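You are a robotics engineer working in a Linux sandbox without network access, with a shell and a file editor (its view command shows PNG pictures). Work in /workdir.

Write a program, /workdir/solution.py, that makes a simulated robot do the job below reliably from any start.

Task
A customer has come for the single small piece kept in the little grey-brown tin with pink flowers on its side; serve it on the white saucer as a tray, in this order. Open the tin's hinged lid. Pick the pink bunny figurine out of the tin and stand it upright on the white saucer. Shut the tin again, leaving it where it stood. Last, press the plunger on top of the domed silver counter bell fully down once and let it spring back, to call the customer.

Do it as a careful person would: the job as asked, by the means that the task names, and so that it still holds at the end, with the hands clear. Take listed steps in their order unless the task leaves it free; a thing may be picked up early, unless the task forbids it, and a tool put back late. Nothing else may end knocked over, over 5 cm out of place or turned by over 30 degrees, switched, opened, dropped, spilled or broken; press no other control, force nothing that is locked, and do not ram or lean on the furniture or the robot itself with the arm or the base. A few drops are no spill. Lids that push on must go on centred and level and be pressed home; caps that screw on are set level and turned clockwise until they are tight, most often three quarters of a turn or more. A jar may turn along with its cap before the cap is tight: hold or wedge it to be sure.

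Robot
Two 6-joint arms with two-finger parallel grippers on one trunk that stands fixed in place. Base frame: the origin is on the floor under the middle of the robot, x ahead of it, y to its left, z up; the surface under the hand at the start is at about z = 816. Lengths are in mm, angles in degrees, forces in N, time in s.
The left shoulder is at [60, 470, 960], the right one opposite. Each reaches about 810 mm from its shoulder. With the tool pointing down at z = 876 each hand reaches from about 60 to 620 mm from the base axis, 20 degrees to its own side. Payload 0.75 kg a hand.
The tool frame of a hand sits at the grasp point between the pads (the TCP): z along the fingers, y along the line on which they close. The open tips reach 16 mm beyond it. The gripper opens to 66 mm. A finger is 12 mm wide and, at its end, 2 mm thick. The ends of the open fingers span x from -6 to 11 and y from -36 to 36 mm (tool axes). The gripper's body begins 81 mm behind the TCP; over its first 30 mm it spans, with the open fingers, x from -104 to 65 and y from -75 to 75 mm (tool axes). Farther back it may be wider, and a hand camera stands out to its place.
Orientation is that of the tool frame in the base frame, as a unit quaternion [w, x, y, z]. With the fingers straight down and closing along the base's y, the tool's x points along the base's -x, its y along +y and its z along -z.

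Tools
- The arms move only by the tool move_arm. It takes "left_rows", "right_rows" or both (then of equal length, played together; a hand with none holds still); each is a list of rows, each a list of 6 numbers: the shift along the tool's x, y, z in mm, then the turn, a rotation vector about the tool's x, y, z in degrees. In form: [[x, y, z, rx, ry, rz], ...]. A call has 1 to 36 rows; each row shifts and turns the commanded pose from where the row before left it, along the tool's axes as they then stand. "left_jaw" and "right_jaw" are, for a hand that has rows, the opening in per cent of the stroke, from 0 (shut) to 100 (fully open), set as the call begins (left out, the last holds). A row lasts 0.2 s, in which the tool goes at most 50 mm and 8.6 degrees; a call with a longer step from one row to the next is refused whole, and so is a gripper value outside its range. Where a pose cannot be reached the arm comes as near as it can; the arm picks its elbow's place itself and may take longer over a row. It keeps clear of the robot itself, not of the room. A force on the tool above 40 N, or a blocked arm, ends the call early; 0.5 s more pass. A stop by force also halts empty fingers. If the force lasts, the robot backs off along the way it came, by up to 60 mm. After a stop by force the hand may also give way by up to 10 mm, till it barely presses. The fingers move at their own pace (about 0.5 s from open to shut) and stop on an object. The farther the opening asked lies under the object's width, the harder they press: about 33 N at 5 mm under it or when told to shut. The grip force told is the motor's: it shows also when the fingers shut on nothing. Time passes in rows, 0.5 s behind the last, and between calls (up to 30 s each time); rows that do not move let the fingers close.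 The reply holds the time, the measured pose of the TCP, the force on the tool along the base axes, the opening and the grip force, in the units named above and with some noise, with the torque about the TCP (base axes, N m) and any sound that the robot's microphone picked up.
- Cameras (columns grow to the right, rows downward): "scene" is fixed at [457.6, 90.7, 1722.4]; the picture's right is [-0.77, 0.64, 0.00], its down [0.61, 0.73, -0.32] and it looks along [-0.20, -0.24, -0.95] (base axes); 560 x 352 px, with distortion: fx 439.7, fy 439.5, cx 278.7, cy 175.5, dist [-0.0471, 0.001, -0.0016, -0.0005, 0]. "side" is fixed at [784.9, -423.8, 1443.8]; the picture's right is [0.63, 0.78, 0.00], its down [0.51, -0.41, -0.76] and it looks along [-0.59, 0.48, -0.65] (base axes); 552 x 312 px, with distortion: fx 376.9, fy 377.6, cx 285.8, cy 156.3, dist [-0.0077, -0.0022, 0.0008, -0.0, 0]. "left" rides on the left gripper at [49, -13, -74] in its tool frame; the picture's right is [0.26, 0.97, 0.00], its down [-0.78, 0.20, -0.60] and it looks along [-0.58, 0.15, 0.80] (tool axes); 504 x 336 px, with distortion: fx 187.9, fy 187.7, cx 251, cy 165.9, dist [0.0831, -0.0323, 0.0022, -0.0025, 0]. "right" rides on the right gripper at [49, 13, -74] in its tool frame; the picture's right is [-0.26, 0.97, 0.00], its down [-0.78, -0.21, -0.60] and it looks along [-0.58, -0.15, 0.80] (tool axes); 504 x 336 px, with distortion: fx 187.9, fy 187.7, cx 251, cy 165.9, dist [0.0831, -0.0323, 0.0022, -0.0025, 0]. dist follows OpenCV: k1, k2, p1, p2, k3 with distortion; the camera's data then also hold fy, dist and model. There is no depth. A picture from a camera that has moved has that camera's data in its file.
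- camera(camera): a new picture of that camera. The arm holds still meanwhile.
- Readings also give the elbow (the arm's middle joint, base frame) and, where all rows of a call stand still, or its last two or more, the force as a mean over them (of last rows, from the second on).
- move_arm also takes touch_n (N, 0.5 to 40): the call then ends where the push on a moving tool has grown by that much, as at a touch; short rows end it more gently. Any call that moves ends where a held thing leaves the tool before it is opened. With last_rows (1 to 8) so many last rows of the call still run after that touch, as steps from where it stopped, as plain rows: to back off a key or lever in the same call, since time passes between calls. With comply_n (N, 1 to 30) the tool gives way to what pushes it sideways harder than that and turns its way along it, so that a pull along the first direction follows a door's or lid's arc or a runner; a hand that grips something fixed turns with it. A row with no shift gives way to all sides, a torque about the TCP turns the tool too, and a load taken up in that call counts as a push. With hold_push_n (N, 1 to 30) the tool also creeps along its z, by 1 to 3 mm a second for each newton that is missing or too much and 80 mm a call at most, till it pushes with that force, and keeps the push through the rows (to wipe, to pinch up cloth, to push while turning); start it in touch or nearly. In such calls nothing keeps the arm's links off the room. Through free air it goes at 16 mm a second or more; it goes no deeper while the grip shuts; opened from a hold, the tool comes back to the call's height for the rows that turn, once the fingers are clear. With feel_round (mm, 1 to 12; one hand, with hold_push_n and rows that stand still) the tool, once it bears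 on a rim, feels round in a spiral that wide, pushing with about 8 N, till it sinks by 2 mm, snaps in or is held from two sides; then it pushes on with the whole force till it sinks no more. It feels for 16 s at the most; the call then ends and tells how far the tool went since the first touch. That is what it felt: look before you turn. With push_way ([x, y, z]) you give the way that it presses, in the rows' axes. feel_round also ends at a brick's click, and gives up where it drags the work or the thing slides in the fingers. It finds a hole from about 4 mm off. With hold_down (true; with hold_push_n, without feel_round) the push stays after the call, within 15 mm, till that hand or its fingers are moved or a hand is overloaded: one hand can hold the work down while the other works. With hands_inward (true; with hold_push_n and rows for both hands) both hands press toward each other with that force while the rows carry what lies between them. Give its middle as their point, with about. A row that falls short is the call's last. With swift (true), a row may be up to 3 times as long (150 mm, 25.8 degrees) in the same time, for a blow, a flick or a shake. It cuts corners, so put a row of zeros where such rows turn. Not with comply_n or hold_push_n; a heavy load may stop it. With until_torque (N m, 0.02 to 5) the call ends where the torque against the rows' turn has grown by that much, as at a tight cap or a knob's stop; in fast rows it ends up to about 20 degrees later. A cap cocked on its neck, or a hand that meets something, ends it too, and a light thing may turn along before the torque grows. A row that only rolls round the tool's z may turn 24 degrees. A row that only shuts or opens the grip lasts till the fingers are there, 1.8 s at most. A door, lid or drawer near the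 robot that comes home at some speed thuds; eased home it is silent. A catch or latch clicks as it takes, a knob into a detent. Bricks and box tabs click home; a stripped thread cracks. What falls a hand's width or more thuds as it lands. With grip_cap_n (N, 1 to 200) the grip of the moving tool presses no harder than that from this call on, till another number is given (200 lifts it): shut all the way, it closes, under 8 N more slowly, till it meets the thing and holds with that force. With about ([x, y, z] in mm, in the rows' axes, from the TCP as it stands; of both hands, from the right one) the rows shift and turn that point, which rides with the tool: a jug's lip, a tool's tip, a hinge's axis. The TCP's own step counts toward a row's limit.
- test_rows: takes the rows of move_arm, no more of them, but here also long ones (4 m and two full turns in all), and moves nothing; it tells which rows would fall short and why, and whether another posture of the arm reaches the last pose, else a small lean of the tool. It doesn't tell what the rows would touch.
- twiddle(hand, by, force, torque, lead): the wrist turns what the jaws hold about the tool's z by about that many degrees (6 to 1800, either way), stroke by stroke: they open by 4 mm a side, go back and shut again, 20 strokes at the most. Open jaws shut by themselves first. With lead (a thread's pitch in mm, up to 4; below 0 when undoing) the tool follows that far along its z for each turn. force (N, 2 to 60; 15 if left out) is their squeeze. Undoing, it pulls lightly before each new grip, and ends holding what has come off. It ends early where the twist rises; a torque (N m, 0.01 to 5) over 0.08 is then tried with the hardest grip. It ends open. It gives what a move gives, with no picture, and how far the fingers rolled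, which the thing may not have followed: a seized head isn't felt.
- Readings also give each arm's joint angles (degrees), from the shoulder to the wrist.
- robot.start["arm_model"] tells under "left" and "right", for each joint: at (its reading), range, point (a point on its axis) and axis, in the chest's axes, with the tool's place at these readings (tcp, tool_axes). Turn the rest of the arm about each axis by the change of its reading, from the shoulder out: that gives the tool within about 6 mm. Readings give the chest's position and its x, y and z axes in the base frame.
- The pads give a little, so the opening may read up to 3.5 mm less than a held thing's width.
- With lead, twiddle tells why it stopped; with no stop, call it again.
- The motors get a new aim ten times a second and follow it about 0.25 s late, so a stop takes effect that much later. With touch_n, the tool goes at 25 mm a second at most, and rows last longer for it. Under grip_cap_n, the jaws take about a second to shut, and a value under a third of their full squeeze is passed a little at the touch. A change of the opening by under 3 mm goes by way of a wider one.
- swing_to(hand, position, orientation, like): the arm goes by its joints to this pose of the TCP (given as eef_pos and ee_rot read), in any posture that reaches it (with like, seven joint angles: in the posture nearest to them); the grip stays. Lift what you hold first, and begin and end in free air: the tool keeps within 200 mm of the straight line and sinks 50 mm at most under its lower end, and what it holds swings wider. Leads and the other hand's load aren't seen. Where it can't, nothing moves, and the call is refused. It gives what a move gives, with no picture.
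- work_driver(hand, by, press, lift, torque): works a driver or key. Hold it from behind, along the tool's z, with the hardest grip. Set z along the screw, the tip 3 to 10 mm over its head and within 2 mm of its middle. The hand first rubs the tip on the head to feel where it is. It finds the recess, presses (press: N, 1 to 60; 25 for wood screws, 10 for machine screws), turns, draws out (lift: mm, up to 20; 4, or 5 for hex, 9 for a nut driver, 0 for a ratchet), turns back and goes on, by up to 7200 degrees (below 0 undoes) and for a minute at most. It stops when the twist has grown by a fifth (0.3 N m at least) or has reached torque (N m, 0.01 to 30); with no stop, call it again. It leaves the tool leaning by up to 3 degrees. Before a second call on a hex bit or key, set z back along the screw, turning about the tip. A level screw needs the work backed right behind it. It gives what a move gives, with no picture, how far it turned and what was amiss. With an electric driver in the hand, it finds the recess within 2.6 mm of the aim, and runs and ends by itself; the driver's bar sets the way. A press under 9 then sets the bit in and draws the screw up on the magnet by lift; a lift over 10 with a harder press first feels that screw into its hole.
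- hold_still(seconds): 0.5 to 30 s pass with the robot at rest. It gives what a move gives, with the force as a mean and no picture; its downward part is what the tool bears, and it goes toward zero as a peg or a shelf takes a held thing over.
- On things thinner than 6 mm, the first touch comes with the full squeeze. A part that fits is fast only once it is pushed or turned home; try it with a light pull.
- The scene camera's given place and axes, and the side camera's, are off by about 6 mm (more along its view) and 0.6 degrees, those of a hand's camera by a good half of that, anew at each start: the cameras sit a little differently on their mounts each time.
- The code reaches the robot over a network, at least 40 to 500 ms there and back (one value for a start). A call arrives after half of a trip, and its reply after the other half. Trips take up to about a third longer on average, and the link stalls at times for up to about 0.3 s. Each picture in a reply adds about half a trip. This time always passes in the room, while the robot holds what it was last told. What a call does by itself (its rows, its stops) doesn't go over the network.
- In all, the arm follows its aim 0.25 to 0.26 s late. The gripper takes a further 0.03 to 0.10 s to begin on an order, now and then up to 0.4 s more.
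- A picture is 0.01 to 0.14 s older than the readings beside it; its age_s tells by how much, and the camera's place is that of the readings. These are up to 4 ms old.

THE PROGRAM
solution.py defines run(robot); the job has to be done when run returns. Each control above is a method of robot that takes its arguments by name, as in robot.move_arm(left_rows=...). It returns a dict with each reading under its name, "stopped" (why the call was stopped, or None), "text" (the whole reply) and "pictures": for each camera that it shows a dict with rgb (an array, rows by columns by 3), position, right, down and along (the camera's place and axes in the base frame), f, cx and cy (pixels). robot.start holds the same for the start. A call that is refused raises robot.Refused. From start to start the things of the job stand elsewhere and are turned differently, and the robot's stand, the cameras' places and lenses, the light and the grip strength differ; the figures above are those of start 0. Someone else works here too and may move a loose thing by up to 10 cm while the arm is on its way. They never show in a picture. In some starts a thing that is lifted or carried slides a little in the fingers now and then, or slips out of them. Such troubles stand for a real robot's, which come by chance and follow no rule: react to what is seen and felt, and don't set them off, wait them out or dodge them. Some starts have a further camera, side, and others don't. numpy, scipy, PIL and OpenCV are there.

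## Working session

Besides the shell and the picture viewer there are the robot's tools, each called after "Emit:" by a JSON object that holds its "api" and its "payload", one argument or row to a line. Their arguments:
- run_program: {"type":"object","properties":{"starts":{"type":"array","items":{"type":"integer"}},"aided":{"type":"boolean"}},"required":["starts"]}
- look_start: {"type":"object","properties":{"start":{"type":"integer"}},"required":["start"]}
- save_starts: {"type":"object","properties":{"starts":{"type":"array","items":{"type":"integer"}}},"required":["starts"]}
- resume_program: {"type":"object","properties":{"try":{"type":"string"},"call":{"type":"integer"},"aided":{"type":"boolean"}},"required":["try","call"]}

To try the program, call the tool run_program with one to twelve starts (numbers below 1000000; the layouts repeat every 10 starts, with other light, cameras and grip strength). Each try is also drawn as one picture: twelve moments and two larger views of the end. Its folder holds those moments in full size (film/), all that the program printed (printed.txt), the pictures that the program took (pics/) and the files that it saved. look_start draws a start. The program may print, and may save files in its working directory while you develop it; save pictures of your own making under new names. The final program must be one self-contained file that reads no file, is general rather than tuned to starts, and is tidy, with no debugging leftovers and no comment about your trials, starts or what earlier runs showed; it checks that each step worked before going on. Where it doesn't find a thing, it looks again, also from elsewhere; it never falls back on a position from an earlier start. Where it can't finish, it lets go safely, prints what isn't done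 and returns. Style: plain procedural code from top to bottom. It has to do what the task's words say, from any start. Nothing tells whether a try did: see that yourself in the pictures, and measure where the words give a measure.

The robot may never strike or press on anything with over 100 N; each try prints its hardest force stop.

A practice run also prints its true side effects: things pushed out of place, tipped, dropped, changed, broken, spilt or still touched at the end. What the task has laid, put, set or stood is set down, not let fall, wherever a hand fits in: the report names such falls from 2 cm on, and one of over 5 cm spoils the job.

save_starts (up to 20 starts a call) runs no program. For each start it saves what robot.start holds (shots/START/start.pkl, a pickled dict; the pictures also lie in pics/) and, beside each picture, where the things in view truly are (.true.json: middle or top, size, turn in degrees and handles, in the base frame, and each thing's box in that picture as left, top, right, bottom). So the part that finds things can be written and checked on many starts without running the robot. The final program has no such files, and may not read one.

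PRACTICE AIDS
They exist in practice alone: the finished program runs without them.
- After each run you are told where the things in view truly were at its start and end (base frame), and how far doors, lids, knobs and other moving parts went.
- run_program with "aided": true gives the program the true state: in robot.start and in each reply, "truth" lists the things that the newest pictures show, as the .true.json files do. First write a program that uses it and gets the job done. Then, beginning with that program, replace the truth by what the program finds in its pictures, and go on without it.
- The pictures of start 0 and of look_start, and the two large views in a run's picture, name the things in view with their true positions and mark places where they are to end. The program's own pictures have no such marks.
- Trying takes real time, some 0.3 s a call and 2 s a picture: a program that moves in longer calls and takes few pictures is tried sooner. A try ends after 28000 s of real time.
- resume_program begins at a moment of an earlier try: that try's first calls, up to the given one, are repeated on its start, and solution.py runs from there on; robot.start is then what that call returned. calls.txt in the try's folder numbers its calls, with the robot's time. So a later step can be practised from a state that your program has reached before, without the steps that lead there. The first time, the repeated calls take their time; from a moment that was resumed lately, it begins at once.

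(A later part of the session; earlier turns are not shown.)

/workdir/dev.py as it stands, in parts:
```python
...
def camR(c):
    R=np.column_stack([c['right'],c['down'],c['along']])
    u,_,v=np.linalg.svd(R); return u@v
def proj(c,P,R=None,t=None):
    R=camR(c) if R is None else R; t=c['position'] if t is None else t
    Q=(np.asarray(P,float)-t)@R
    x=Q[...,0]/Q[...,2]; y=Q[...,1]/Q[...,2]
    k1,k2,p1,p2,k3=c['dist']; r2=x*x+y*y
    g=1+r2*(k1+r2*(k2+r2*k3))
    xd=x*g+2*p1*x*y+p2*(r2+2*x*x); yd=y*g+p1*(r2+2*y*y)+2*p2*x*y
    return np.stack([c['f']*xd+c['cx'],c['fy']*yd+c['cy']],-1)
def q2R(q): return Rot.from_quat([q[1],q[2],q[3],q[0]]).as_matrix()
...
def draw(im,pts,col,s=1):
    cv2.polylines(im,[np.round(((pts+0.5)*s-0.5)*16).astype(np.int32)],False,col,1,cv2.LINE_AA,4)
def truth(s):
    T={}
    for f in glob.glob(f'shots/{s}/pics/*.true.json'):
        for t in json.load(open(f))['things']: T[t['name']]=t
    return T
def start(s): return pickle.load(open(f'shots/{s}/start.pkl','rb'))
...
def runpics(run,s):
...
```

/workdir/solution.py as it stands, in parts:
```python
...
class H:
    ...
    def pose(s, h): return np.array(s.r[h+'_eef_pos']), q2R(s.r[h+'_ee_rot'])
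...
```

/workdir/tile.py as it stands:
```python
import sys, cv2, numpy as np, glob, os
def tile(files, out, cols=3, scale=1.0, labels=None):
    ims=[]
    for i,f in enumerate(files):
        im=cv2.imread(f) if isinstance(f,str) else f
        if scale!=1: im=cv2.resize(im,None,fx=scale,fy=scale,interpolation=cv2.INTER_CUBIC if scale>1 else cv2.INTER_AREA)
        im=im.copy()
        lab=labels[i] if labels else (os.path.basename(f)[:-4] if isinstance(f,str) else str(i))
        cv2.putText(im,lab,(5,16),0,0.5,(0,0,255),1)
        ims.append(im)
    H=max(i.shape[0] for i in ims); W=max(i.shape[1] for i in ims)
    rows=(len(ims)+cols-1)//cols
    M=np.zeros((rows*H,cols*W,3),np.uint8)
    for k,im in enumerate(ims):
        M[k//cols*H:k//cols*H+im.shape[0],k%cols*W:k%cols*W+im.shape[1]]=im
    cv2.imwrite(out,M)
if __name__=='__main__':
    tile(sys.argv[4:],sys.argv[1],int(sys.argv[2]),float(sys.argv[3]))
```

View /workdir/viz/a.png

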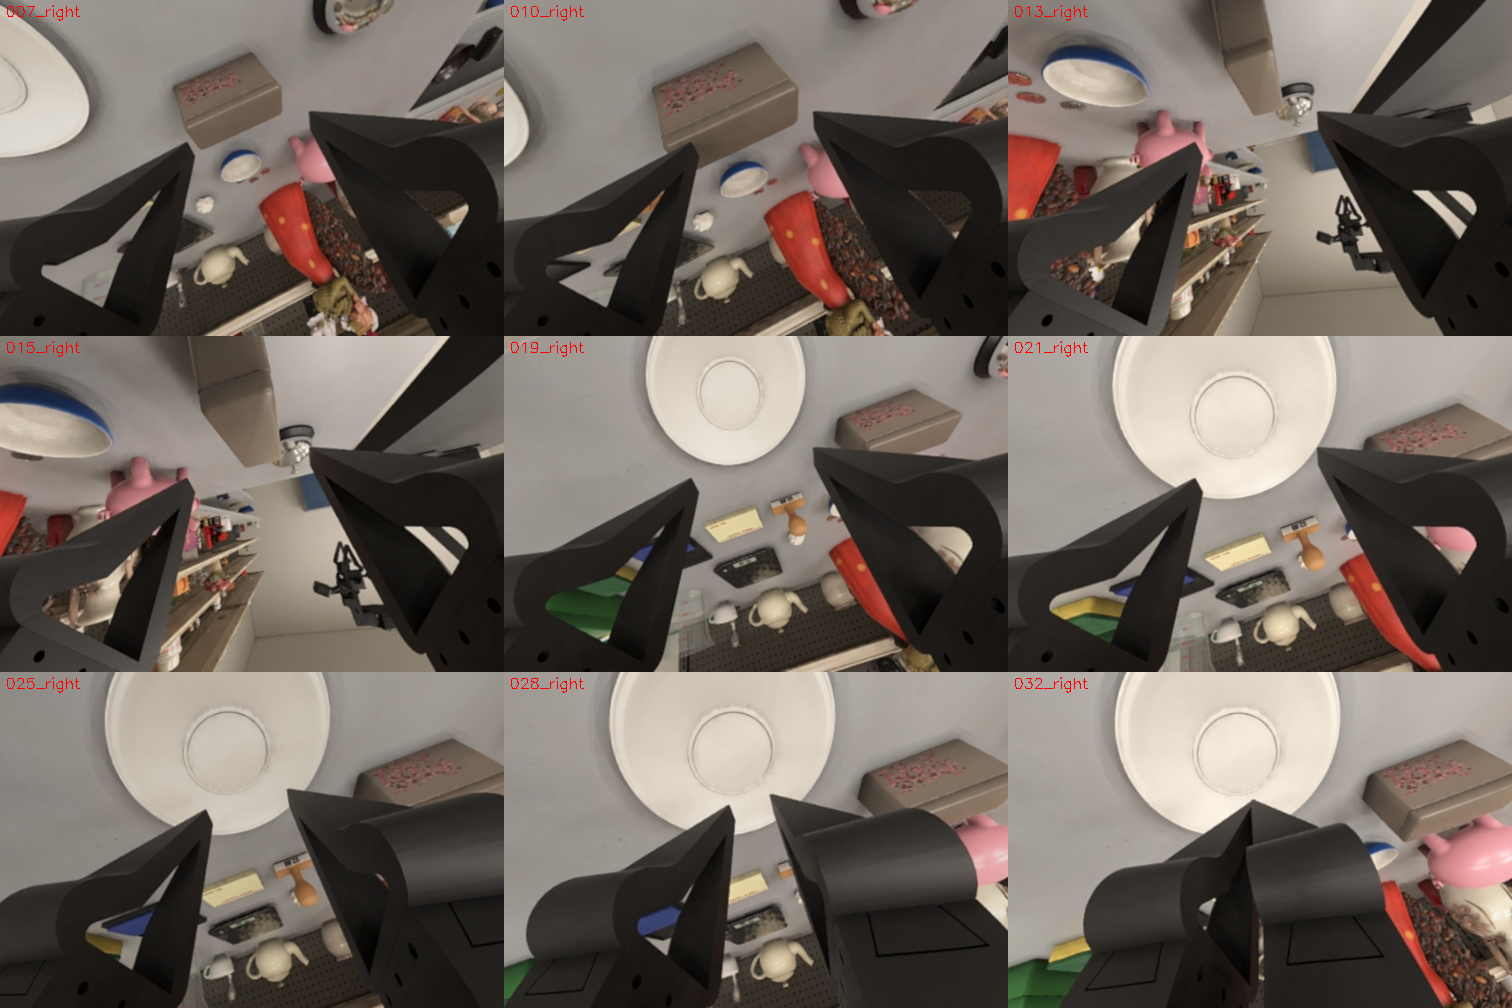

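View /workdir/viz/b.png

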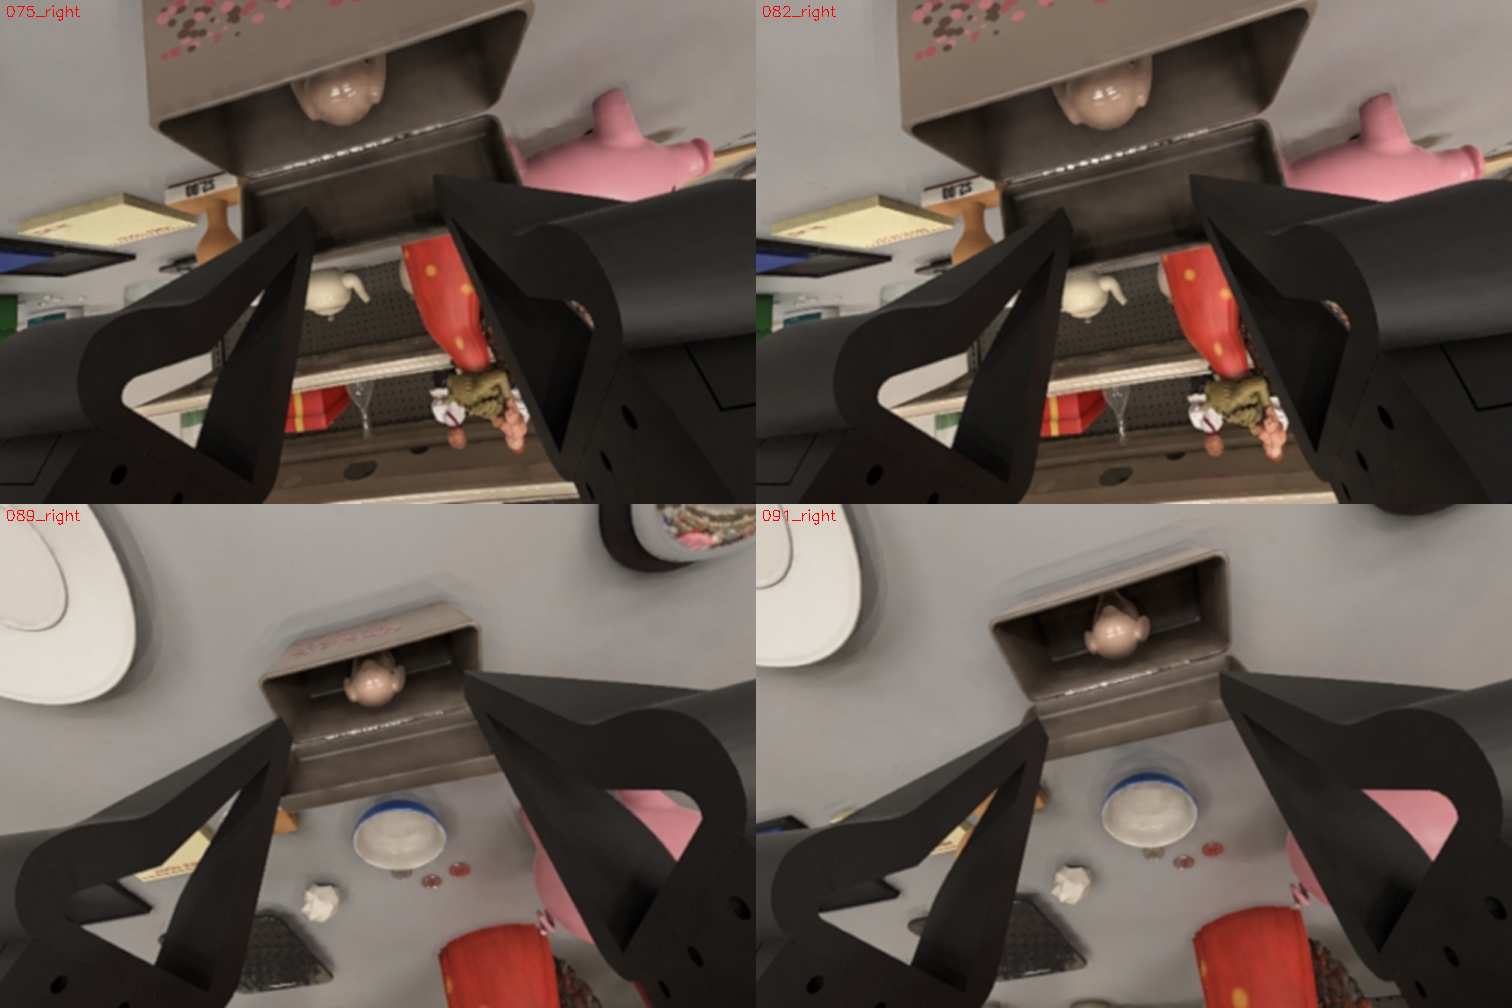

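```bash
cd /workdir; cat runs/007_start1/solution.py | tail -40; head -60 runs/007_start1/printed.txt; python3 -c "
from dev import *
st=start(0); print(st.keys()); print(st['arm_model']['right']); print(st['text'][:1500])
for s in range(10):
    T=truth(s); print(s,T['floral tin']['centre'],T.get('saucer',{}).get('centre'),T.get('counter bell',{}).get('centre'))
"
```

```text
        for i in range(6):
            P.append(R@s.pt[i]+t); A.append(R@s.ax[i])
            Q=Rot.from_rotvec(s.ax[i]*(q[i]-s.at[i]),degrees=True).as_matrix()
            t=t+R@(s.pt[i]-Q@s.pt[i]); R=R@Q
        p=R@s.p+t
        for i in range(6):
            Jm[:3,i]=np.cross(A[i],p-P[i])*np.pi/180; Jm[3:,i]=A[i]
        return p,R@s.R,Jm
    def ik(s,p,R,q):
        q=np.array(q,float)
        for _ in range(30):
            p1,R1,Jm=s.fk(q); e=np.r_[p-p1,Rot.from_matrix(R@R1.T).as_rotvec(degrees=True)]
            d=np.linalg.solve(Jm,e); q+=d*min(1,20/max(np.abs(d).max(),1e-9))
            if np.abs(d).max()<1e-4: break
        return q

def lean(theta, az, yaw=0):
    a = np.radians(az)
    return Rot.from_rotvec(np.array([np.sin(a), -np.cos(a), 0])*theta, degrees=True).as_matrix() @ Rz(yaw) @ DOWN

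def run(robot):
    st = robot.start; log = []
    for h, s in (('right', 1), ('left', -1)):
        k = Kin(st, h); qc = k.at.copy(); cur = [qc]
        def goq(q, n=1, still=0, tag=None):
            rows = []; q0 = cur[0]; p0, R0, _ = k.fk(q0)
            for i in range(1, n+1):
                p, R, _ = k.fk(q0+(q-q0)*i/n)
                rows.append(list(R0.T @ (p-p0)) + list(rv(R0.T @ R))); p0, R0 = p, R
            r = robot.move_arm(**{h+'_rows': rows + [[0]*6]*still}); cur[0] = q
            r.pop('truth', None)
            log.append((h, tag, q, r))
        q0 = k.ik(np.array([420, -s*170, 990.]), lean(25, s*20), qc)
        goq(q0, 14, 3)
        for j in range(6):
            for a in (3, 2.6, 2.2, 1.8, 1.4, 1, 0, -1, -3, -2.6, -2.2, -1.8, -1.4, -1, 0):
                q = q0.copy(); q[j] += a
                goq(q, max(1, int(abs(q[j]-cur[0][j])/0.4)), 0, j)
        goq(k.ik(np.array([280, -s*400, 1050.]), DOWN, q0), 14, 0)
    pickle.dump((st, log), open('log.pkl', 'wb'))
dict_keys(['stopped', 'text', 'time', 'left_eef_pos', 'left_ee_rot', 'left_ft_force', 'left_moment', 'left_finger_gap', 'left_gripper_force', 'left_joint angles', 'left_elbow', 'right_eef_pos', 'right_ee_rot', 'right_ft_force', 'right_moment', 'right_finger_gap', 'right_gripper_force', 'right_joint angles', 'right_elbow', 'chest position', 'chest axes', 'pictures', 'arm_model'])
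{'at': [38.87, 0.78, 0.0, 81.51, -0.01, 98.36, 38.73], 'range': [[-175.0, 175.0], [-104.0, 70.0], [0.0, 0.0], [2.0, 178.0], [-175.0, 175.0], [-105.0, 126.0], [-175.0, 175.0]], 'point': [[60.0, -470.0, -48.1], [60.0, -470.0, 0.0], [60.0, -470.0, 0.0], [109.6, -430.1, 299.2], [263.9, -305.7, 326.0], [341.0, -243.5, 339.4], [340.1, -244.3, 234.7]], 'axis': [[0.0, 0.0, 1.0], [-0.6275, 0.7786, 0.0], [0.0, 0.0, 0.0], [-0.6275, 0.7786, 0.0], [0.7716, 0.6218, 0.1342], [-0.6275, 0.7786, -0.0002], [-0.0088, -0.0073, -0.9999]], 'slides': [False, False, False, False, False, False, False], 'tcp': [339.3, -245.0, 139.7], 'tool_axes': [[-1.0, -0.0015, 0.008], [-0.0016, 1.0, -0.0073], [-0.008, -0.0073, -0.9999]]}
time: 0.0
left_eef_pos: [281.8, 68.4, 1090.8]
left_ee_rot: [-0.004, 0.001, 1.0, 0.005]
left_ft_force: [0.7, 0.0, -0.1]
left_moment: [0.01, 0.0, -0.03]
left_finger_gap: 66.2
left_gripper_force: 0.1
left_joint angles: [61.0, 22.9, 0.0, 52.2, 0.2, 105.7, 60.9]
left_elbow: [144.3, 321.4, 1211.8]
right_eef_pos: [339.3, -245.2, 1099.7]
right_ee_rot: [-0.004, -0.001, 1.0, -0.004]
right_ft_force: [0.1, 0.6, -1.0]
right_moment: [0.02, -0.03, 0.01]
right_finger_gap: 65.8
right_gripper_force: 0.1
right_joint angles: [38.9, 0.8, 0.0, 81.5, 0.0, 98.4, 38.7]
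right_elbow: [107.1, -429.1, 1262.1]
chest position: [-0.0, 0.2, 960.1]
chest axes: [[1.0, 0.0, 0.0], [0.0, 1.0, 0.0], [0.0, 0.0, 1.0]]
0 [419.0, -50.0, 846.0] [326.0, -228.0, 826.0] [380.0, 120.0, 839.0]
1 [469.0, 50.0, 846.0] [409.0, -228.0, 826.0] [430.0, 220.0, 839.0]
2 [419.0, -50.0, 846.0] [337.0, -232.0, 826.0] [380.0, 120.0, 839.0]
3 [419.0, 0.0, 846.0] [367.0, -286.0, 826.0] [380.0, 170.0, 839.0]
4 [419.0, -50.0, 846.0] [369.0, -224.0, 826.0] [380.0, 120.0, 839.0]
5 [469.0, 0.0, 846.0] [418.0, -221.0, 826.0] [430.0, 170.0, 839.0]
6 [419.0, 50.0, 846.0] [388.0, -282.0, 826.0] [380.0, 220.0, 839.0]
7 [519.0, 50.0, 846.0] [424.0, -185.0, 826.0] [480.0, 220.0, 839.0]
8 [419.0, 0.0, 846.0] [330.0, -213.0, 826.0] [380.0, 170.0, 839.0]
9 [469.0, 0.0, 846.0] [421.0, -254.0, 826.0] [430.0, 170.0, 839.0]
```

```bash
mkdir -p /workdir/parts; cd /workdir; cat > parts/00_head.py <<'EOF'
"""Serves the bunny figurine from the floral tin on the saucer, shuts the tin and rings the counter bell."""
import cv2
import numpy as np
from scipy.spatial.transform import Rotation

X, Y, Z = np.eye(3)
DOWN = np.diag([-1.0, 1.0, -1.0])


class Trouble(Exception):
    """A step could not be done."""


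# ---------------------------------------------------------------- geometry

def turn(axis, degrees=1.0):
    return Rotation.from_rotvec(np.asarray(axis, float) * degrees, degrees=True).as_matrix()


def turn_vector(R):
    return Rotation.from_matrix(R).as_rotvec(degrees=True)


def length(v):
    return float(np.linalg.norm(v))

EOF
cat > parts/10_motion.py <<'EOF'

# ---------------------------------------------------------------- moving the arms

JOINTS = [0, 1, 3, 4, 5, 6]
PLAY = np.array([0.2, 1.05, 0.37, 0.22, 0.37, 0.3])     # degrees by which friction makes each joint trail its command


def make_arm(robot, name):
    model = robot.start['arm_model'][name]
    chest, origin = np.array(robot.start['chest axes']).T, np.array(robot.start['chest position'])
    axes = np.array(model['axis'])[JOINTS] @ chest.T
    arm = {'robot': robot, 'name': name, 'side': 1 if name == 'left' else -1,
           'at': np.array(model['at'])[JOINTS], 'range': np.array(model['range'])[JOINTS],
           'points': np.array(model['point'])[JOINTS] @ chest.T + origin,
           'axes': axes / np.linalg.norm(axes, axis=1, keepdims=True),
           'tcp': chest @ model['tcp'] + origin,
           'tool': Rotation.from_matrix(chest @ np.array(model['tool_axes']).T).as_matrix(),
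           'slack': np.zeros(6)}
    take_readings(arm, robot.start)
    return arm


def forward(arm, q):
    """Place, axes and Jacobian of the tool at these joint angles."""
    R, t, points, axes = np.eye(3), np.zeros(3), [], []
    turns = Rotation.from_rotvec(arm['axes'] * (q - arm['at'])[:, None], degrees=True).as_matrix()
    for point, axis, Q in zip(arm['points'], arm['axes'], turns):
        points.append(R @ point + t)
        axes.append(R @ axis)
        t, R = t + R @ (point - Q @ point), R @ Q
    p = R @ arm['tcp'] + t
    return p, R @ arm['tool'], np.vstack([np.radians(np.cross(axes, p - np.array(points))).T, np.transpose(axes)])


def inverse(arm, p, R, q):
    """The joint angles near q that give this pose."""
    for _ in range(40):
        p1, R1, jacobian = forward(arm, q)
        miss = np.r_[p - p1, turn_vector(R @ R1.T)]
        if length(miss) < 0.01:
            return q
        step = np.linalg.lstsq(jacobian, miss, rcond=None)[0]
        q = q + step * min(1.0, 15 / np.abs(step).max())
    raise Trouble(f"the {arm['name']} arm does not reach {np.round(p)}")


def take_readings(arm, reply):
    name = arm['name']
    w, x, y, z = reply[name + '_ee_rot']
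    arm['p'], arm['R'] = np.array(reply[name + '_eef_pos']), Rotation.from_quat([x, y, z, w]).as_matrix()
    arm['q'] = inverse(arm, arm['p'], arm['R'], np.array(reply[name + '_joint angles'])[JOINTS])
    arm['gap'], arm['force'] = reply[name + '_finger_gap'], np.array(reply[name + '_ft_force'])


def follow(arm, poses, jaw=None, rest=0, **options):
    """Leads the tool through the poses in one call, taking up each joint's play in the way that it turns."""
    q, slack, rows = arm['q'], arm['slack'], []
    p0, R0, _ = forward(arm, q + slack)
    for p, R in poses:
        goal = inverse(arm, p, R, q)
        turning = np.abs(goal - q) > 0.07
        slack, q = np.where(turning, np.sign(goal - q) * PLAY, slack), np.where(turning, goal, q)
        p1, R1, _ = forward(arm, q + slack)
        rows.append([*(R0.T @ (p1 - p0)), *turn_vector(R0.T @ R1)])
        p0, R0 = p1, R1
    options[arm['name'] + '_rows'] = [[float(v) for v in row] for row in rows] + [[0.0] * 6] * rest
    if jaw is not None:
        options[arm['name'] + '_jaw'] = jaw
    reply = arm['robot'].move_arm(**options)
    take_readings(arm, reply)
    arm['slack'] = np.clip(q + slack - arm['q'], -PLAY, PLAY)
    return reply


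def line(arm, p, R, speed):
    """Poses on the straight way to this one: at most `speed` mm a row, eased at both ends."""
    shift, twist = p - arm['p'], turn_vector(R @ arm['R'].T)
    span = max(length(shift), length(twist) * 5)
    count = int(np.clip(np.ceil(max(1.6 * span / speed, np.sqrt(span))), 1, 34))
    shares = (1 - np.cos(np.pi * np.arange(1, count + 1) / count)) / 2
    return [(arm['p'] + shift * s, turn(twist, s) @ arm['R']) for s in shares]

EOF
cat > parts/t_motion.py <<'EOF'

import pickle
np.set_printoptions(suppress=True, precision=2, linewidth=200)
def run(robot):
    log=[]
    arms={h:make_arm(robot,h) for h in ('left','right')}
    def go(a,p,R,speed=20,n=4):
        p=np.array(p,float)
        for i in range(n):
            q0=a['q']; g=inverse(a,p,R,q0)
            r=follow(a,line(a,p,R,speed),rest=1)
            print(a['name'],i,'dq',g-q0,'qerr',a['q']-g,'err',a['p']-p,'%.2f'%length(turn_vector(a['R']@R.T)),r['stopped'] or '')
            if length(a['p']-p)<1.0: break
    a=arms['left']; go(a,(260,400,1060),DOWN,n=1)
    a=arms['right']; R=turn(Y,-20)@DOWN
    go(a,(380,-80,1050),R)
    go(a,(400,-60,990),R)
    go(a,(410,-60,960),R)
    for d in ((0,0,-5),(0,0,5),(0,0,5),(0,0,10),(3,0,0),(-3,0,0),(0,3,0),(0,-3,0),(0,0,-20),(0,0,40),(5,5,-10),(-30,0,0),(30,0,0)):
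        print(d); go(a,a['p']+d,R,speed=5)
    R=turn(X,40)@turn(Z,90)@DOWN
    go(a,(420,-100,990),R)
    for d in ((0,0,-25),(0,0,5),(3,0,0),(-3,0,0),(0,3,0),(0,-3,0),(0,0,-3),(0,0,20)):
        print(d); go(a,a['p']+d,R,speed=5)
EOF
cat parts/00_head.py parts/10_motion.py parts/t_motion.py > solution.py
```

```text
(no output)
```

Emit:
{"api": "run_program", "payload": {
  "starts": [4],
  "aided": true
}}

```text
start 4: the program ran to its end; ended at 132 s after 81 calls; force stops 0; side effects: none; picture: runs/008_start4/film.png
truly, at the start (base frame, mm): floral tin lid middle [420.0, -50.0, 884.0], turned to -0.0 degrees (shut 0.0, open 100.0); saucer middle [369.0, -224.0, 826.0], turned 152.0 degrees; bell plunger middle [380.0, 120.0, 873.0], slid to -0.0 (shut 0.0, open 6.0); counter bell middle [380.0, 120.0, 839.0], turned -90.0 degrees; floral tin middle [419.0, -50.0, 846.0], turned -90.0 degrees; piggy bank middle [618.0, 104.0, 874.0], turned -70.0 degrees; tag drawer middle [397.0, 42.0, 706.0], slid to 0.0 (shut 0.0, open 340.0); dip dish middle [580.0, -70.0, 831.0], turned -90.0 degrees; rubber price stamp middle [540.0, -190.0, 855.0], turned -90.0 degrees; coin middle [685.0, -20.0, 817.0], turned -90.0 degrees; coin middle [672.0, -85.0, 817.0], turned 50.0 degrees; pad of price tickets middle [555.0, -300.0, 821.0], turned -90.0 degrees; coin middle [700.0, -55.0, 817.0], turned -20.0 degrees
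truly, at the end (base frame, mm): floral tin lid middle [420.0, -50.0, 884.0], turned to -0.0 degrees (shut 0.0, open 100.0); saucer middle [369.0, -224.0, 826.0], turned 152.0 degrees; bell plunger middle [380.0, 120.0, 873.0], slid to -0.0 (shut 0.0, open 6.0); floral tin middle [419.0, -50.0, 846.0], turned -90.0 degrees; rubber price stamp middle [540.0, -190.0, 855.0], turned -90.0 degrees; dip dish middle [580.0, -70.0, 831.0], turned -90.0 degrees; counter bell middle [380.0, 120.0, 839.0], turned -90.0 degrees; pad of price tickets middle [555.0, -300.0, 821.0], turned -90.0 degrees; coin middle [672.0, -85.0, 817.0], turned 50.0 degrees; piggy bank middle [618.0, 104.0, 874.0], turned -70.0 degrees; tag drawer middle [397.0, 42.0, 706.0], slid to 0.0 (shut 0.0, open 340.0); ball of wrapping paper middle [680.0, -184.0, 830.0]; coin middle [685.0, -20.0, 817.0], turned -90.0 degrees; coin middle [700.0, -55.0, 817.0], turned -20.0 degrees; ink pad middle [544.0, -445.0, 823.0], turned -90.0 degrees; ink pad lid middle [616.0, -445.0, 819.0], turned to 180.0 degrees (shut 0.0, open 180.0)
truly, parts that move: floral tin lid turns from 0 (shut) to 100 (open) degrees: -0 at the start, -0 to -0 on the way, -0 at the end; bell plunger slides from 0 (shut) to 6 (open) mm: -0 at the start, -0 to -0 on the way, -0 at the end; tag drawer slides from 0 (shut) to 340 (open) mm: 0 at the start, 0 to 0 on the way, 0 at the end; ink pad lid turns from 0 (shut) to 180 (open) degrees: 180 at the start, 180 to 180 on the way, 180 at the end
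 -0.01 -0.15 -0.17  0.05  0.21] err [ 0.7 -0.2  0.7] 0.13 
right 3 dq [ 0.03  0.01  0.15  0.17 -0.05 -0.21] qerr [-0.05 -0.07 -0.07 -0.07  0.01 -0.06] err [ 0.6 -0.3  0.9] 0.18 
(3, 0, 0)
right 0 dq [-0.24  0.52 -0.8  -0.09  0.49  0.15] qerr [-0.05  0.2  -0.22 -0.06  0.52  0.17] err [-0.6 -0.2 -0.8] 0.51 
right 1 dq [ 0.05 -0.2   0.22  0.06 -0.52 -0.17] qerr [-0.18  0.19  0.    0.23  0.25 -0.7 ] err [ 0.2 -0.8 -1.4] 0.44 
right 2 dq [ 0.18 -0.19  0.   -0.23 -0.25  0.7 ] qerr [-0.02 -0.2   0.11  0.06  0.01 -0.11] err [-0.4 -0.3  1.2] 0.15 
right 3 dq [ 0.02  0.2  -0.11 -0.06 -0.01  0.11] qerr [ 0.1  -0.21  0.14 -0.43 -0.71  0.53] err [ 1.5 -0.2  0.6] 0.78 
(-3, 0, 0)
right 0 dq [-0.01 -0.08  0.18  0.43  0.63 -0.47] qerr [-0.01 -0.11  0.32  0.36 -0.15 -0.49] err [-0.9  0.  -0.3] 0.26 
(0, 3, 0)
right 0 dq [ 0.4   0.3  -0.55 -0.46 -0.07  0.86] qerr [-0.04  0.01  0.15  0.06  0.07 -0.35] err [-0.6 -0.5 -0.9] 0.26 
right 1 dq [ 0.04 -0.01 -0.15 -0.06 -0.07  0.35] qerr [ 0.01  0.13 -0.17 -0.2  -0.03  0.37] err [ 0.8  0.1 -0.5] 0.28 
(0, -3, 0)
right 0 dq [-0.39 -0.27  0.48  0.36  0.14 -0.85] qerr [ 0.21 -0.07 -0.06 -0.23 -0.23  0.72] err [-0.2  1.1  0.7] 0.42 
right 1 dq [-0.21  0.07  0.06  0.23  0.23 -0.72] qerr [-0.06 -0.24  0.09 -0.06  0.08 -0.22] err [-0.2 -0.8  1.4] 0.29 
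right 2 dq [ 0.06  0.24 -0.09  0.05 -0.08  0.22] qerr [-0.27 -0.01 -0.01  0.48 -0.34 -0.03] err [ 2.6 -0.5  1.1] 0.77 
right 3 dq [ 0.27  0.01  0.   -0.48  0.34  0.03] qerr [-0.02  0.19 -0.16 -0.05  0.35  0.04] err [-0.4  0.  -0.9] 0.36 
(0, 0, -3)
right 0 dq [ 0.05  0.01  0.66  0.38 -0.88 -0.58] qerr [-0.06  0.06 -0.07  0.34 -0.16 -0.55] err [1.  0.6 0.6] 0.46 
right 1 dq [ 0.06 -0.06  0.07 -0.34  0.16  0.55] qerr [-0.04  0.12  0.28  0.06 -0.08 -0.22] err [-0.5 -0.8 -2.6] 0.23 
right 2 dq [ 0.04 -0.12 -0.28 -0.05  0.08  0.22] qerr [-0.06 -0.11  0.08  0.11  0.38 -0.06] err [-1.3 -0.6  0.5] 0.33 
right 3 dq [ 0.06  0.12 -0.09 -0.11 -0.38  0.06] qerr [ 0.   -0.09  0.05 -0.26 -0.43  0.35] err [ 1.4 -0.4  0.3] 0.53 
(0, 0, 20)
right 0 dq [-0.15 -0.97 -2.52 -1.37  3.18  2.37] qerr [-0.22 -0.06 -0.06 -0.34  0.41  0.29] err [ 0.5 -2.3  0.1] 0.39 
right 1 dq [ 0.22  0.06  0.06  0.34 -0.41 -0.29] qerr [-0.15 -0.15 -0.08  0.18 -0.02 -0.17] err [ 1.1 -0.4  2.2] 0.37 
right 2 dq [ 0.15  0.15  0.08 -0.18  0.02  0.17] qerr [ 0.1   0.16 -0.13 -0.1  -0.18  0.17] err [ 0.5  0.9 -0.7] 0.13 
right 3 dq [-0.1  -0.16  0.13  0.1   0.17 -0.17] qerr [-0.08  0.12 -0.02 -0.17  0.45 -0.21] err [-0.8 -1.1 -1.5] 0.55
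```

```bash
cd /workdir; cut -c1-150 runs/008_start4/printed.txt | head -75
```

```text
left 0 dq [-35.19 -57.73  64.03  -0.06  -7.02 -35.08] qerr [-0.75 -0.89  0.3   0.43  0.08 -0.62] err [-2.3  2.1  1.7] 0.68 
right 0 dq [ -2.58  11.92  -8.08 -16.83 -15.37  -2.13] qerr [-0.11  0.26  0.43  0.22 -0.48 -0.29] err [ 0.5  0.5 -4.7] 0.47 
right 1 dq [ 0.11 -0.26 -0.43 -0.22  0.48  0.29] qerr [-0.04  0.4  -0.43 -0.1   0.54  0.11] err [ 0.6 -0.4 -1.2] 0.55 
right 2 dq [ 0.04 -0.4   0.43  0.09 -0.54 -0.11] qerr [ 0.04  0.05 -0.3   0.09  0.04 -0.  ] err [-0.1  1.1  1.2] 0.23 
right 3 dq [-0.04 -0.05  0.3  -0.09 -0.04  0.  ] qerr [ 0.09 -0.01 -0.08 -0.04 -0.13 -0.37] err [-0.2  1.   0.7] 0.50 
right 0 dq [-0.79  6.41  1.33 -0.26 -7.39  1.96] qerr [-0.24  0.2   0.28 -0.04 -0.32 -0.23] err [ 1.8 -1.3 -3.3] 0.27 
right 1 dq [ 0.24 -0.2  -0.28  0.04  0.32  0.23] qerr [ 0.05  0.16 -0.05 -0.05  0.12  0.53] err [-0.3  0.1 -1.2] 0.48 
right 2 dq [-0.05 -0.16  0.05  0.05 -0.12 -0.53] qerr [ 0.07  0.05 -0.3  -0.05  0.02 -0.31] err [0.2 1.2 1.3] 0.40 
right 3 dq [-0.07 -0.05  0.3   0.05 -0.02  0.31] qerr [-0.18 -0.01 -0.08  0.03 -0.24 -0.17] err [ 1.8 -0.1  0.7] 0.27 
right 0 dq [-0.78  1.98  2.58 -0.25 -4.31  0.59] qerr [-0.1  -0.12  0.34  0.06 -0.42  0.21] err [ 0.5 -0.4 -0.7] 0.33 
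(0, 0, -5)
right 0 dq [ 0.03  0.3   0.45 -0.15 -0.53  0.03] qerr [-0.07  0.08 -0.01  0.01 -0.17  0.19] err [ 0.8  0.1 -0.6] 0.26 
right 1 dq [ 0.07 -0.08  0.01 -0.01  0.17 -0.19] qerr [-0.04  0.11  0.11 -0.05  0.65 -0.22] err [-0.9 -2.7 -2. ] 0.91 
right 2 dq [ 0.04 -0.11 -0.11  0.05 -0.65  0.22] qerr [ 0.03  0.01 -0.14 -0.09 -0.26  0.31] err [0.8 1.3 1. ] 0.50 
right 3 dq [-0.03 -0.01  0.14  0.09  0.26 -0.31] qerr [ 0.01  0.02 -0.06  0.23  0.27 -0.21] err [-1.  -0.2 -0.2] 0.34 
(0, 0, 5)
right 0 dq [ 0.07 -0.34 -0.33 -0.17  0.43  0.07] qerr [-0.06  0.27 -0.36  0.33  0.66 -0.14] err [-0.7 -0.6 -1.1] 0.66 
right 1 dq [ 0.06 -0.27  0.36 -0.33 -0.66  0.14] qerr [ 0.05 -0.35  0.4  -0.33 -0.52  0.57] err [0.5 0.  1.6] 0.70 
right 2 dq [-0.05  0.35 -0.39  0.33  0.52 -0.57] qerr [ 0.07 -0.23 -0.    0.09  0.26 -0.14] err [-1.2 -0.2  1.9] 0.14 
right 3 dq [-0.07  0.23  0.   -0.09 -0.26  0.14] qerr [-0.17  0.06 -0.16  0.04 -0.01  0.16] err [ 1.5 -0.4  0.4] 0.36 
(0, 0, 5)
right 0 dq [ 0.   -0.11 -0.79  0.09  0.92 -0.64] qerr [-0.01  0.05 -0.23 -0.08  0.49 -0.21] err [ 0.  -0.9  0.7] 0.37 
right 1 dq [ 0.01 -0.05  0.23  0.08 -0.49  0.21] qerr [-0.04 -0.01 -0.23  0.01  0.41  0.21] err [ 0.1 -0.7  1.2] 0.37 
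right 2 dq [ 0.04  0.01  0.23 -0.01 -0.41 -0.21] qerr [ 0.03  0.03  0.09  0.07 -0.32  0.08] err [-0.1  1.  -0.7] 0.23 
right 3 dq [-0.03 -0.03 -0.09 -0.07  0.32 -0.08] qerr [-0.04 -0.08 -0.13 -0.14  0.38  0.02] err [ 0.3 -1.2  1.4] 0.26 
(0, 0, 10)
right 0 dq [-0.07 -0.4  -1.27  0.33  1.38 -0.7 ] qerr [ 0.16 -0.11  0.62 -0.34 -0.35  0.24] err [-1.  -0.5 -2.1] 0.31 
right 1 dq [-0.16  0.1  -0.61  0.34  0.35 -0.24] qerr [-0.04 -0.16 -0.02  0.16  0.09 -0.22] err [-0.3 -0.2  1.4] 0.18 
right 2 dq [ 0.04  0.16  0.02 -0.16 -0.09  0.23] qerr [-0.09  0.12 -0.58  0.09  0.09  0.05] err [1.5 1.2 2.2] 0.44 
right 3 dq [ 0.09 -0.12  0.58 -0.09 -0.09 -0.05] qerr [ 0.1   0.21 -0.28 -0.08 -0.34  0.16] err [0.7 2.4 0. ] 0.44 
(3, 0, 0)
right 0 dq [-0.29  0.73 -1.28  0.17  0.88 -0.54] qerr [ 0.04 -0.25  0.21  0.08 -0.15  0.16] err [-0.7  0.1  1.1] 0.26 
right 1 dq [-0.04  0.25 -0.21 -0.08  0.15 -0.16] qerr [-0.05  0.14 -0.4  -0.03  0.47 -0.16] err [ 0.5 -0.5  0.8] 0.24 
right 2 dq [ 0.05 -0.14  0.4   0.03 -0.47  0.16] qerr [-0.06  0.21 -0.14 -0.18 -0.08 -0.12] err [ 1.4  0.  -0.9] 0.22 
right 3 dq [ 0.06 -0.2   0.14  0.18  0.08  0.12] qerr [-0.12 -0.02  0.01  0.23  0.01  0.07] err [ 0.2 -0.4 -0.1] 0.32 
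(-3, 0, 0)
right 0 dq [ 0.36 -0.42  0.75 -0.3  -0.25  0.27] qerr [ 0.13  0.08 -0.23 -0.1   0.04  0.35] err [-0.2  1.2  0.7] 0.30 
right 1 dq [-0.13 -0.08  0.23  0.1  -0.04 -0.35] qerr [-0.03 -0.04  0.08  0.26 -0.09 -0.41] err [-0.5  0.3 -0.3] 0.41 
(0, 3, 0)
right 0 dq [ 0.29  0.61 -0.97 -0.29  0.48  0.57] qerr [ 0.13 -0.23  0.07 -0.24  0.48  0.19] err [-1.3 -1.3  1.7] 0.36 
right 1 dq [-0.13  0.23 -0.06  0.23 -0.48 -0.19] qerr [-0.12  0.05 -0.15  0.33  0.17 -0.57] err [ 0.  -0.2  0. ] 0.46 
(0, -3, 0)
right 0 dq [-0.09 -0.65  1.16 -0.33 -0.62  0.49] qerr [ 0.05 -0.08  0.36 -0.24 -0.49  0.33] err [ 0.3  0.2 -0.9] 0.32 
(0, 0, -20)
right 0 dq [-0.07  0.74  2.54 -0.11 -2.93  0.77] qerr [-0.14 -0.    0.1  -0.02 -0.37  0.17] err [ 1.4 -0.1 -0.3] 0.36 
right 1 dq [ 0.13  0.   -0.1   0.02  0.37 -0.17] qerr [-0.01  0.05  0.04 -0.2   0.15 -0.21] err [ 0.3 -1.  -0.6] 0.41 
right 2 dq [ 0.01 -0.05 -0.04  0.2  -0.15  0.21] qerr [ 0.15  0.13 -0.18 -0.12 -0.09  0.19] err [-0.2  1.6  0. ] 0.20 
right 3 dq [-0.15 -0.13  0.18  0.12  0.09 -0.19] qerr [-0.3   0.01  0.35  0.34 -0.14 -0.43] err [ 0.6 -2.  -2.4] 0.45 
(0, 0, 40)
right 0 dq [ 0.11 -1.17 -5.63  0.26  6.24 -1.73] qerr [ 0.02  0.11  0.13  0.19  0.22 -0.47] err [-1.3 -0.5 -2.1] 0.71 
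right 1 dq [-0.02 -0.11 -0.13 -0.19 -0.22  0.47] qerr [ 0.12 -0.2  -0.04 -0.   -0.49  0.39] err [0.  2.2 2.4] 0.83 
right 2 dq [-0.12  0.2   0.04 -0.    0.49 -0.39] qerr [-0.05 -0.25  0.05 -0.03 -0.01 -0.19] err [ 0.3 -0.6  2.1] 0.22 
right 3 dq [ 0.05  0.25 -0.05  0.03  0.01  0.19] qerr [-0.06  0.02  0.15 -0.13  0.16  0.08] err [ 0.2 -1.5 -1.1] 0.37 
(5, 5, -10)
right 0 dq [-0.2   1.51 -0.59  0.1  -1.28 -0.01] qerr [ 0.04  0.31 -0.53  0.04 -0.36  0.4 ] err [1.4 3.  0.4] 0.73 
right 1 dq [-0.04 -0.31  0.53 -0.04  0.36 -0.4 ] qerr [-0.06 -0.09  0.42  0.25  0.03  0.29] err [-1.2 -1.3 -1.9] 0.55 
right 2 dq [ 0.06  0.09 -0.42 -0.26 -0.03 -0.29] qerr [-0.09 -0.08  0.12 -0.17  0.15 -0.43] err [ 0.6 -1.7  0.1] 0.49 
right 3 dq [ 0.09  0.08 -0.12  0.17 -0.15  0.43] qerr [-0.03  0.3  -0.58  0.27 -0.18 -0.32] err [1.1 2.6 0.4] 0.51 
(-30, 0, 0)
right 0 dq [ 2.98 -3.5   5.8  -0.97 -0.9   3.85] qerr [ 0.09  0.1  -0.01  0.01 -0.42  0.17] err [ 0.   1.9 -0.6] 0.37 
right 1 dq [-0.09 -0.1   0.01 -0.01  0.43 -0.17] qerr [ 0.02  0.11 -0.12 -0.14  0.18 -0.09] err [ 0.2 -0.2 -0.3] 0.26 
(30, 0, 0)
right 0 dq [-2.93  3.72 -6.21  0.86  1.35 -3.53] qerr [ 0.1   0.09 -0.42 -0.03  0.54 -0.26] err [-0.7  0.2  1.3] 0.33 
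right 1 dq [-0.1  -0.09  0.42  0.03 -0.54  0.26] qerr [-0.16  0.06 -0.28  0.23 -0.18  0.15] err [1.4 0.8 1. ] 0.57 
right 2 dq [ 0.15 -0.05  0.27 -0.23  0.18 -0.15] qerr [ 0.05 -0.07  0.44  0.01 -0.07 -0.01] err [-1.2 -0.8 -1.9] 0.32 
right 3 dq [-0.05  0.07 -0.44 -0.01  0.06  0.01] qerr [ 0.15  0.16 -0.41  0.04  0.56 -0.09] err [-1.3  0.6  0.5] 0.32 
right 0 dq [ -21.19  -14.08   27.71   56.83  -20.35 -131.52] qerr [-0.12  0.01  0.02  0.2   0.46  0.02] err [-1.  -0.7 -0.1] 0.49 
right 1 dq [ 0.12 -0.01 -0.02 -0.2  -0.46 -0.02] qerr [-0.15 -0.   -0.01  0.36  0.06 -0.64] err [ 0.5 -0.2  0.7] 0.43 
(0, 0, -25)
right 0 dq [ 0.09  1.54  2.56  1.58 -3.11 -2.72] qerr [-0.04 -0.32  0.26  0.46  0.03 -0.86] err [-1.1  0.   2. ] 0.70 
right 1 dq [ 0.04  0.32 -0.25 -0.45 -0.04  0.86] qerr [ 0.08  0.12  0.18 -0.02 -0.08 -0.02] err [-0.9  0.1 -2.1] 0.23 
right 2 dq [-0.08 -0.12 -0.18  0.02  0.09  0.03] qerr [ 0.04  0.02 -0.14 -0.29  0.34  0.35] err [-0.7 -0.2  0. ] 0.34 
(0, 0, 5)
right 0 dq [-0.01 -0.47 -0.18 -0.1   0.22  0.32] qerr [-0.08  0.19 -0.15 -0.16  0.26  0.17] err [ 0.3 -0.6 -1.2] 0.33 
right 1 dq [ 0.08 -0.19  0.15  0.16 -0.26 -0.17] qerr [ 0.13 -0.03 -0.07 -0.04  0.01  0.1 ] err [-0.6  0.9  0.6] 0.08 
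```

```bash
cd /workdir; cat > z1.py <<'EOF'
from dev import *
ims=[]
for s in (0,3):
  P=runpics('006',s)
  for cam in ('right','left'):
    ps=[p for p in P if p['cam']==cam]
    mx=np.max([p['pic']['rgb'] for p in ps[:6]],0)
    print(s,cam,[(p['note'],p['read'][cam+'_finger_gap']) for p in ps])
    ims.append(cv2.resize(mx[70:230,120:390,::-1],None,fx=3,fy=3,interpolation=cv2.INTER_CUBIC))
tile(ims,'viz/a.png',2,1)
EOF
python3 z1.py
```

```text
0 right [('far', 65.8), ('front', 65.8), ('endfar', 65.8), ('end', 65.8), ('saucerfar', 65.8), ('saucer', 65.8), ('jaw', 43.9), ('jaw', 22.1), ('jaw', 0.2)]
0 left [('far', 66.2), ('front', 66.2), ('endfar', 66.2), ('end', 66.2), ('bellfar', 66.2), ('bell', 66.2), ('jaw', 44.2), ('jaw', 22.1), ('jaw', 0.0)]
3 right [('far', 66.0), ('front', 66.0), ('endfar', 66.0), ('end', 66.0), ('saucerfar', 66.0), ('saucer', 66.0), ('jaw', 44.1), ('jaw', 21.9), ('jaw', 0.0)]
3 left [('far', 65.8), ('front', 65.8), ('endfar', 65.8), ('end', 65.8), ('bellfar', 65.8), ('bell', 65.8), ('jaw', 44.3), ('jaw', 22.0), ('jaw', 0.0)]
```

View /workdir/viz/a.png

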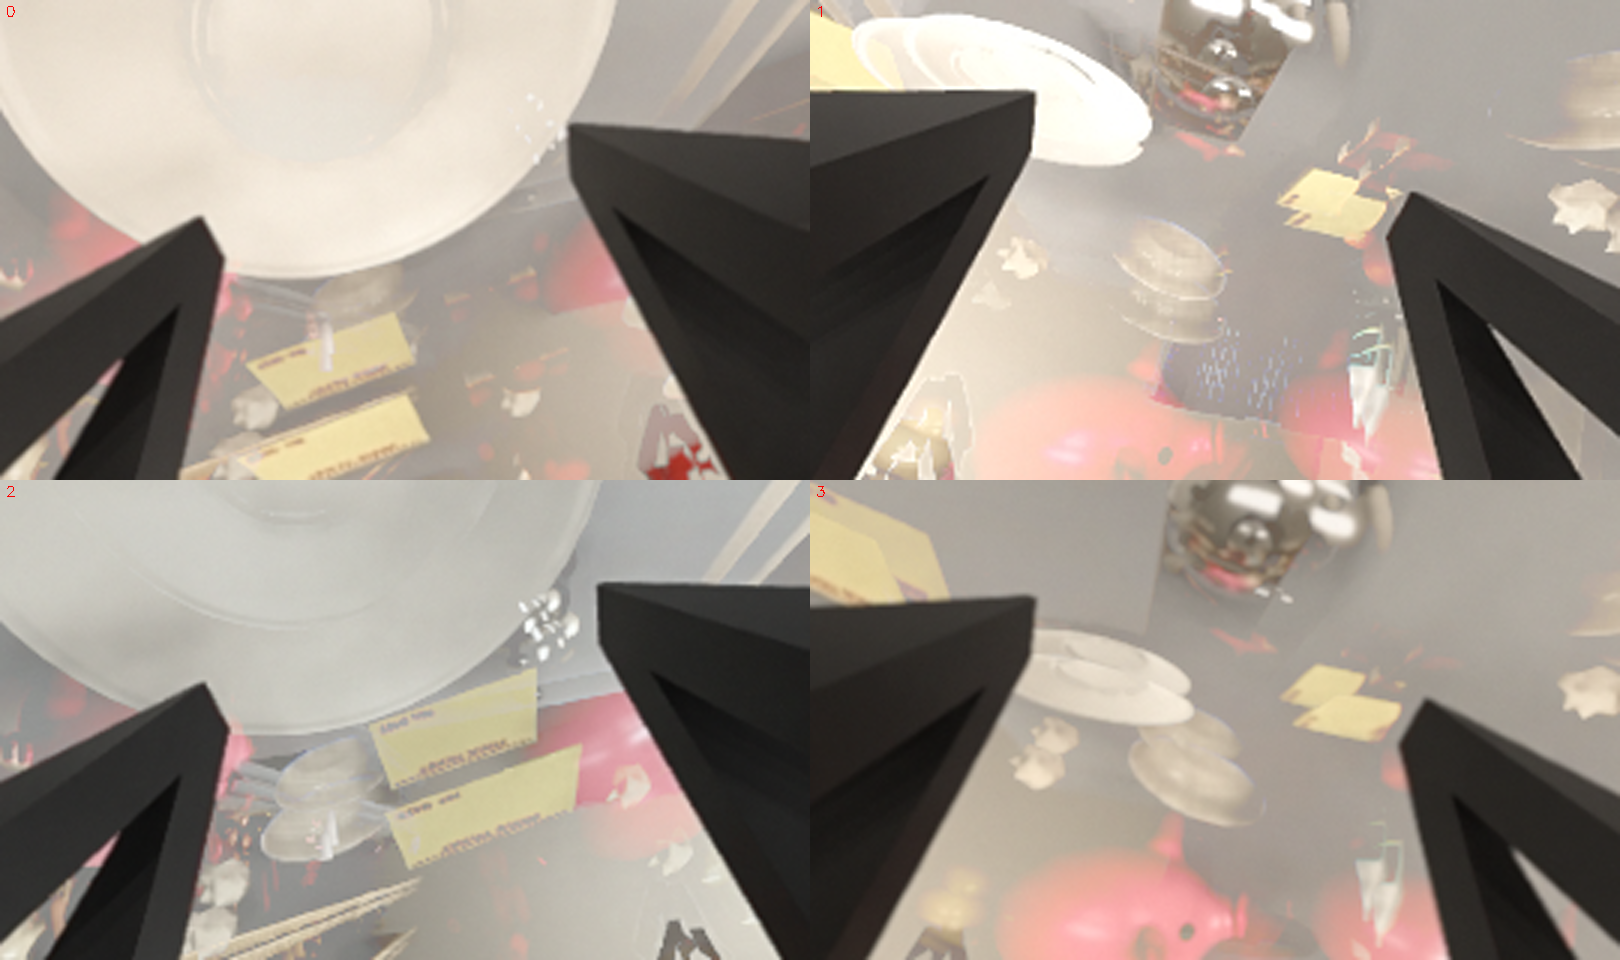

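```bash
cd /workdir; cat > fing.py <<'EOF'
from dev import *
from scipy.optimize import least_squares
np.set_printoptions(suppress=True, precision=2, linewidth=200)
def bil(im,px):
    return cv2.remap(im,px[...,0].astype(np.float32),px[...,1].astype(np.float32),cv2.INTER_LINEAR,borderMode=cv2.BORDER_REPLICATE)
def outline(g,gap,side):
    # g: xa, ya, xb, A dir (dx,dy), C dir (dx), yb, z offset of a
    xa,ya,xb,ax,ay,cx,yb,za=g
    h=gap/2
    a=np.array([xa,h+ya,16+za]); b=np.array([xb,h+yb,16]); a2=np.array([xa,h+yb,16])
    segs=[(a+np.array([ax,ay,-1])*20,a+np.array([ax,ay,-1])*1.5,14),(a2+(b-a2)*0.2,a2+(b-a2)*0.8,5),(b+np.array([cx,0,-1])*2,b+np.array([cx,0,-1])*22,14)]
    P=[];T=[]
    for p,q,n in segs:
        P.append(np.linspace(p,q,n)); T.append(np.tile((q-p)/np.linalg.norm(q-p),(n,1)))
    return np.vstack(P)*[1,side,1],np.vstack(T)*[1,side,1]
data=[]
for s in list(range(10))+[11,12]:
    P=runpics('006',s)
    for cam in ('right','left'):
        ps=[p for p in P if p['cam']==cam]
        c=ps[5]['pic']; rd=ps[5]['read']
        sg=1 if cam=='right' else -1
        Rc=np.column_stack([[-0.2588*sg,0.9659,0],[-0.78,-0.21*sg,-0.6],[-0.58,-0.15*sg,0.8]])
        Rs=[q2R(p['read'][cam+'_ee_rot']).T@camR(p['pic']) for p in ps]
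        Rc=Rot.from_matrix(np.array(Rs)).mean().as_matrix()
        ims=[(np.max([p['pic']['rgb'] for p in ps[:6]],0),66.)]+[(p['pic']['rgb'],g) for p,g in zip(ps[6:8],(44.,22.))]
        data.append(dict(s=s,cam=cam,c=c,R=Rc,t=np.array([49,13*sg,-74.8]),ims=[(cv2.GaussianBlur(i.astype(np.float32).mean(2),(0,0),0.7),g) for i,g in ims],d=np.zeros(6)))
print(data[0]['R'],data[2]['R'],data[1]['R'])
def pr(D,P,d): return proj(D['c'],P,D['R']@Rot.from_rotvec(d[3:],degrees=True).as_matrix(),D['t']+d[:3])
def pts(D,g,d,gap):
    px=[];nn=[]
    for side in (1,-1):
        P,T=outline(g,gap,side); a=pr(D,P,d); t=pr(D,P+T*0.1,d)-a; t/=np.linalg.norm(t,axis=1)[:,None]
        px.append(a); nn.append(np.column_stack([t[:,1],-t[:,0]])*-side)
    return np.vstack(px),np.vstack(nn)
g=np.array([6,1.5,-6,0.3,0.5,-0.3,0,0.])
if __name__=='__main__':
    D=data[0]; im=cv2.resize(cv2.cvtColor(D['ims'][0][0].astype(np.uint8),cv2.COLOR_GRAY2BGR),None,fx=3,fy=3)
    a,n=pts(D,g,D['d'],66)
    for p,q in zip(a,n): draw(im,np.array([p,p+3*q]),(0,0,255),3); cv2.circle(im,tuple(((p+.5)*3).astype(int)),2,(0,255,0),-1)
    cv2.imwrite('viz/a.png',im[200:700,300:1250])
EOF
python3 fing.py
```

```text
[[-0.26 -0.78 -0.58]
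 [ 0.97 -0.21 -0.15]
 [-0.   -0.6   0.8 ]] [[-0.26 -0.78 -0.58]
 [ 0.97 -0.21 -0.15]
 [ 0.   -0.6   0.8 ]] [[ 0.26 -0.78 -0.58]
 [ 0.97  0.2   0.15]
 [-0.   -0.6   0.8 ]]
```

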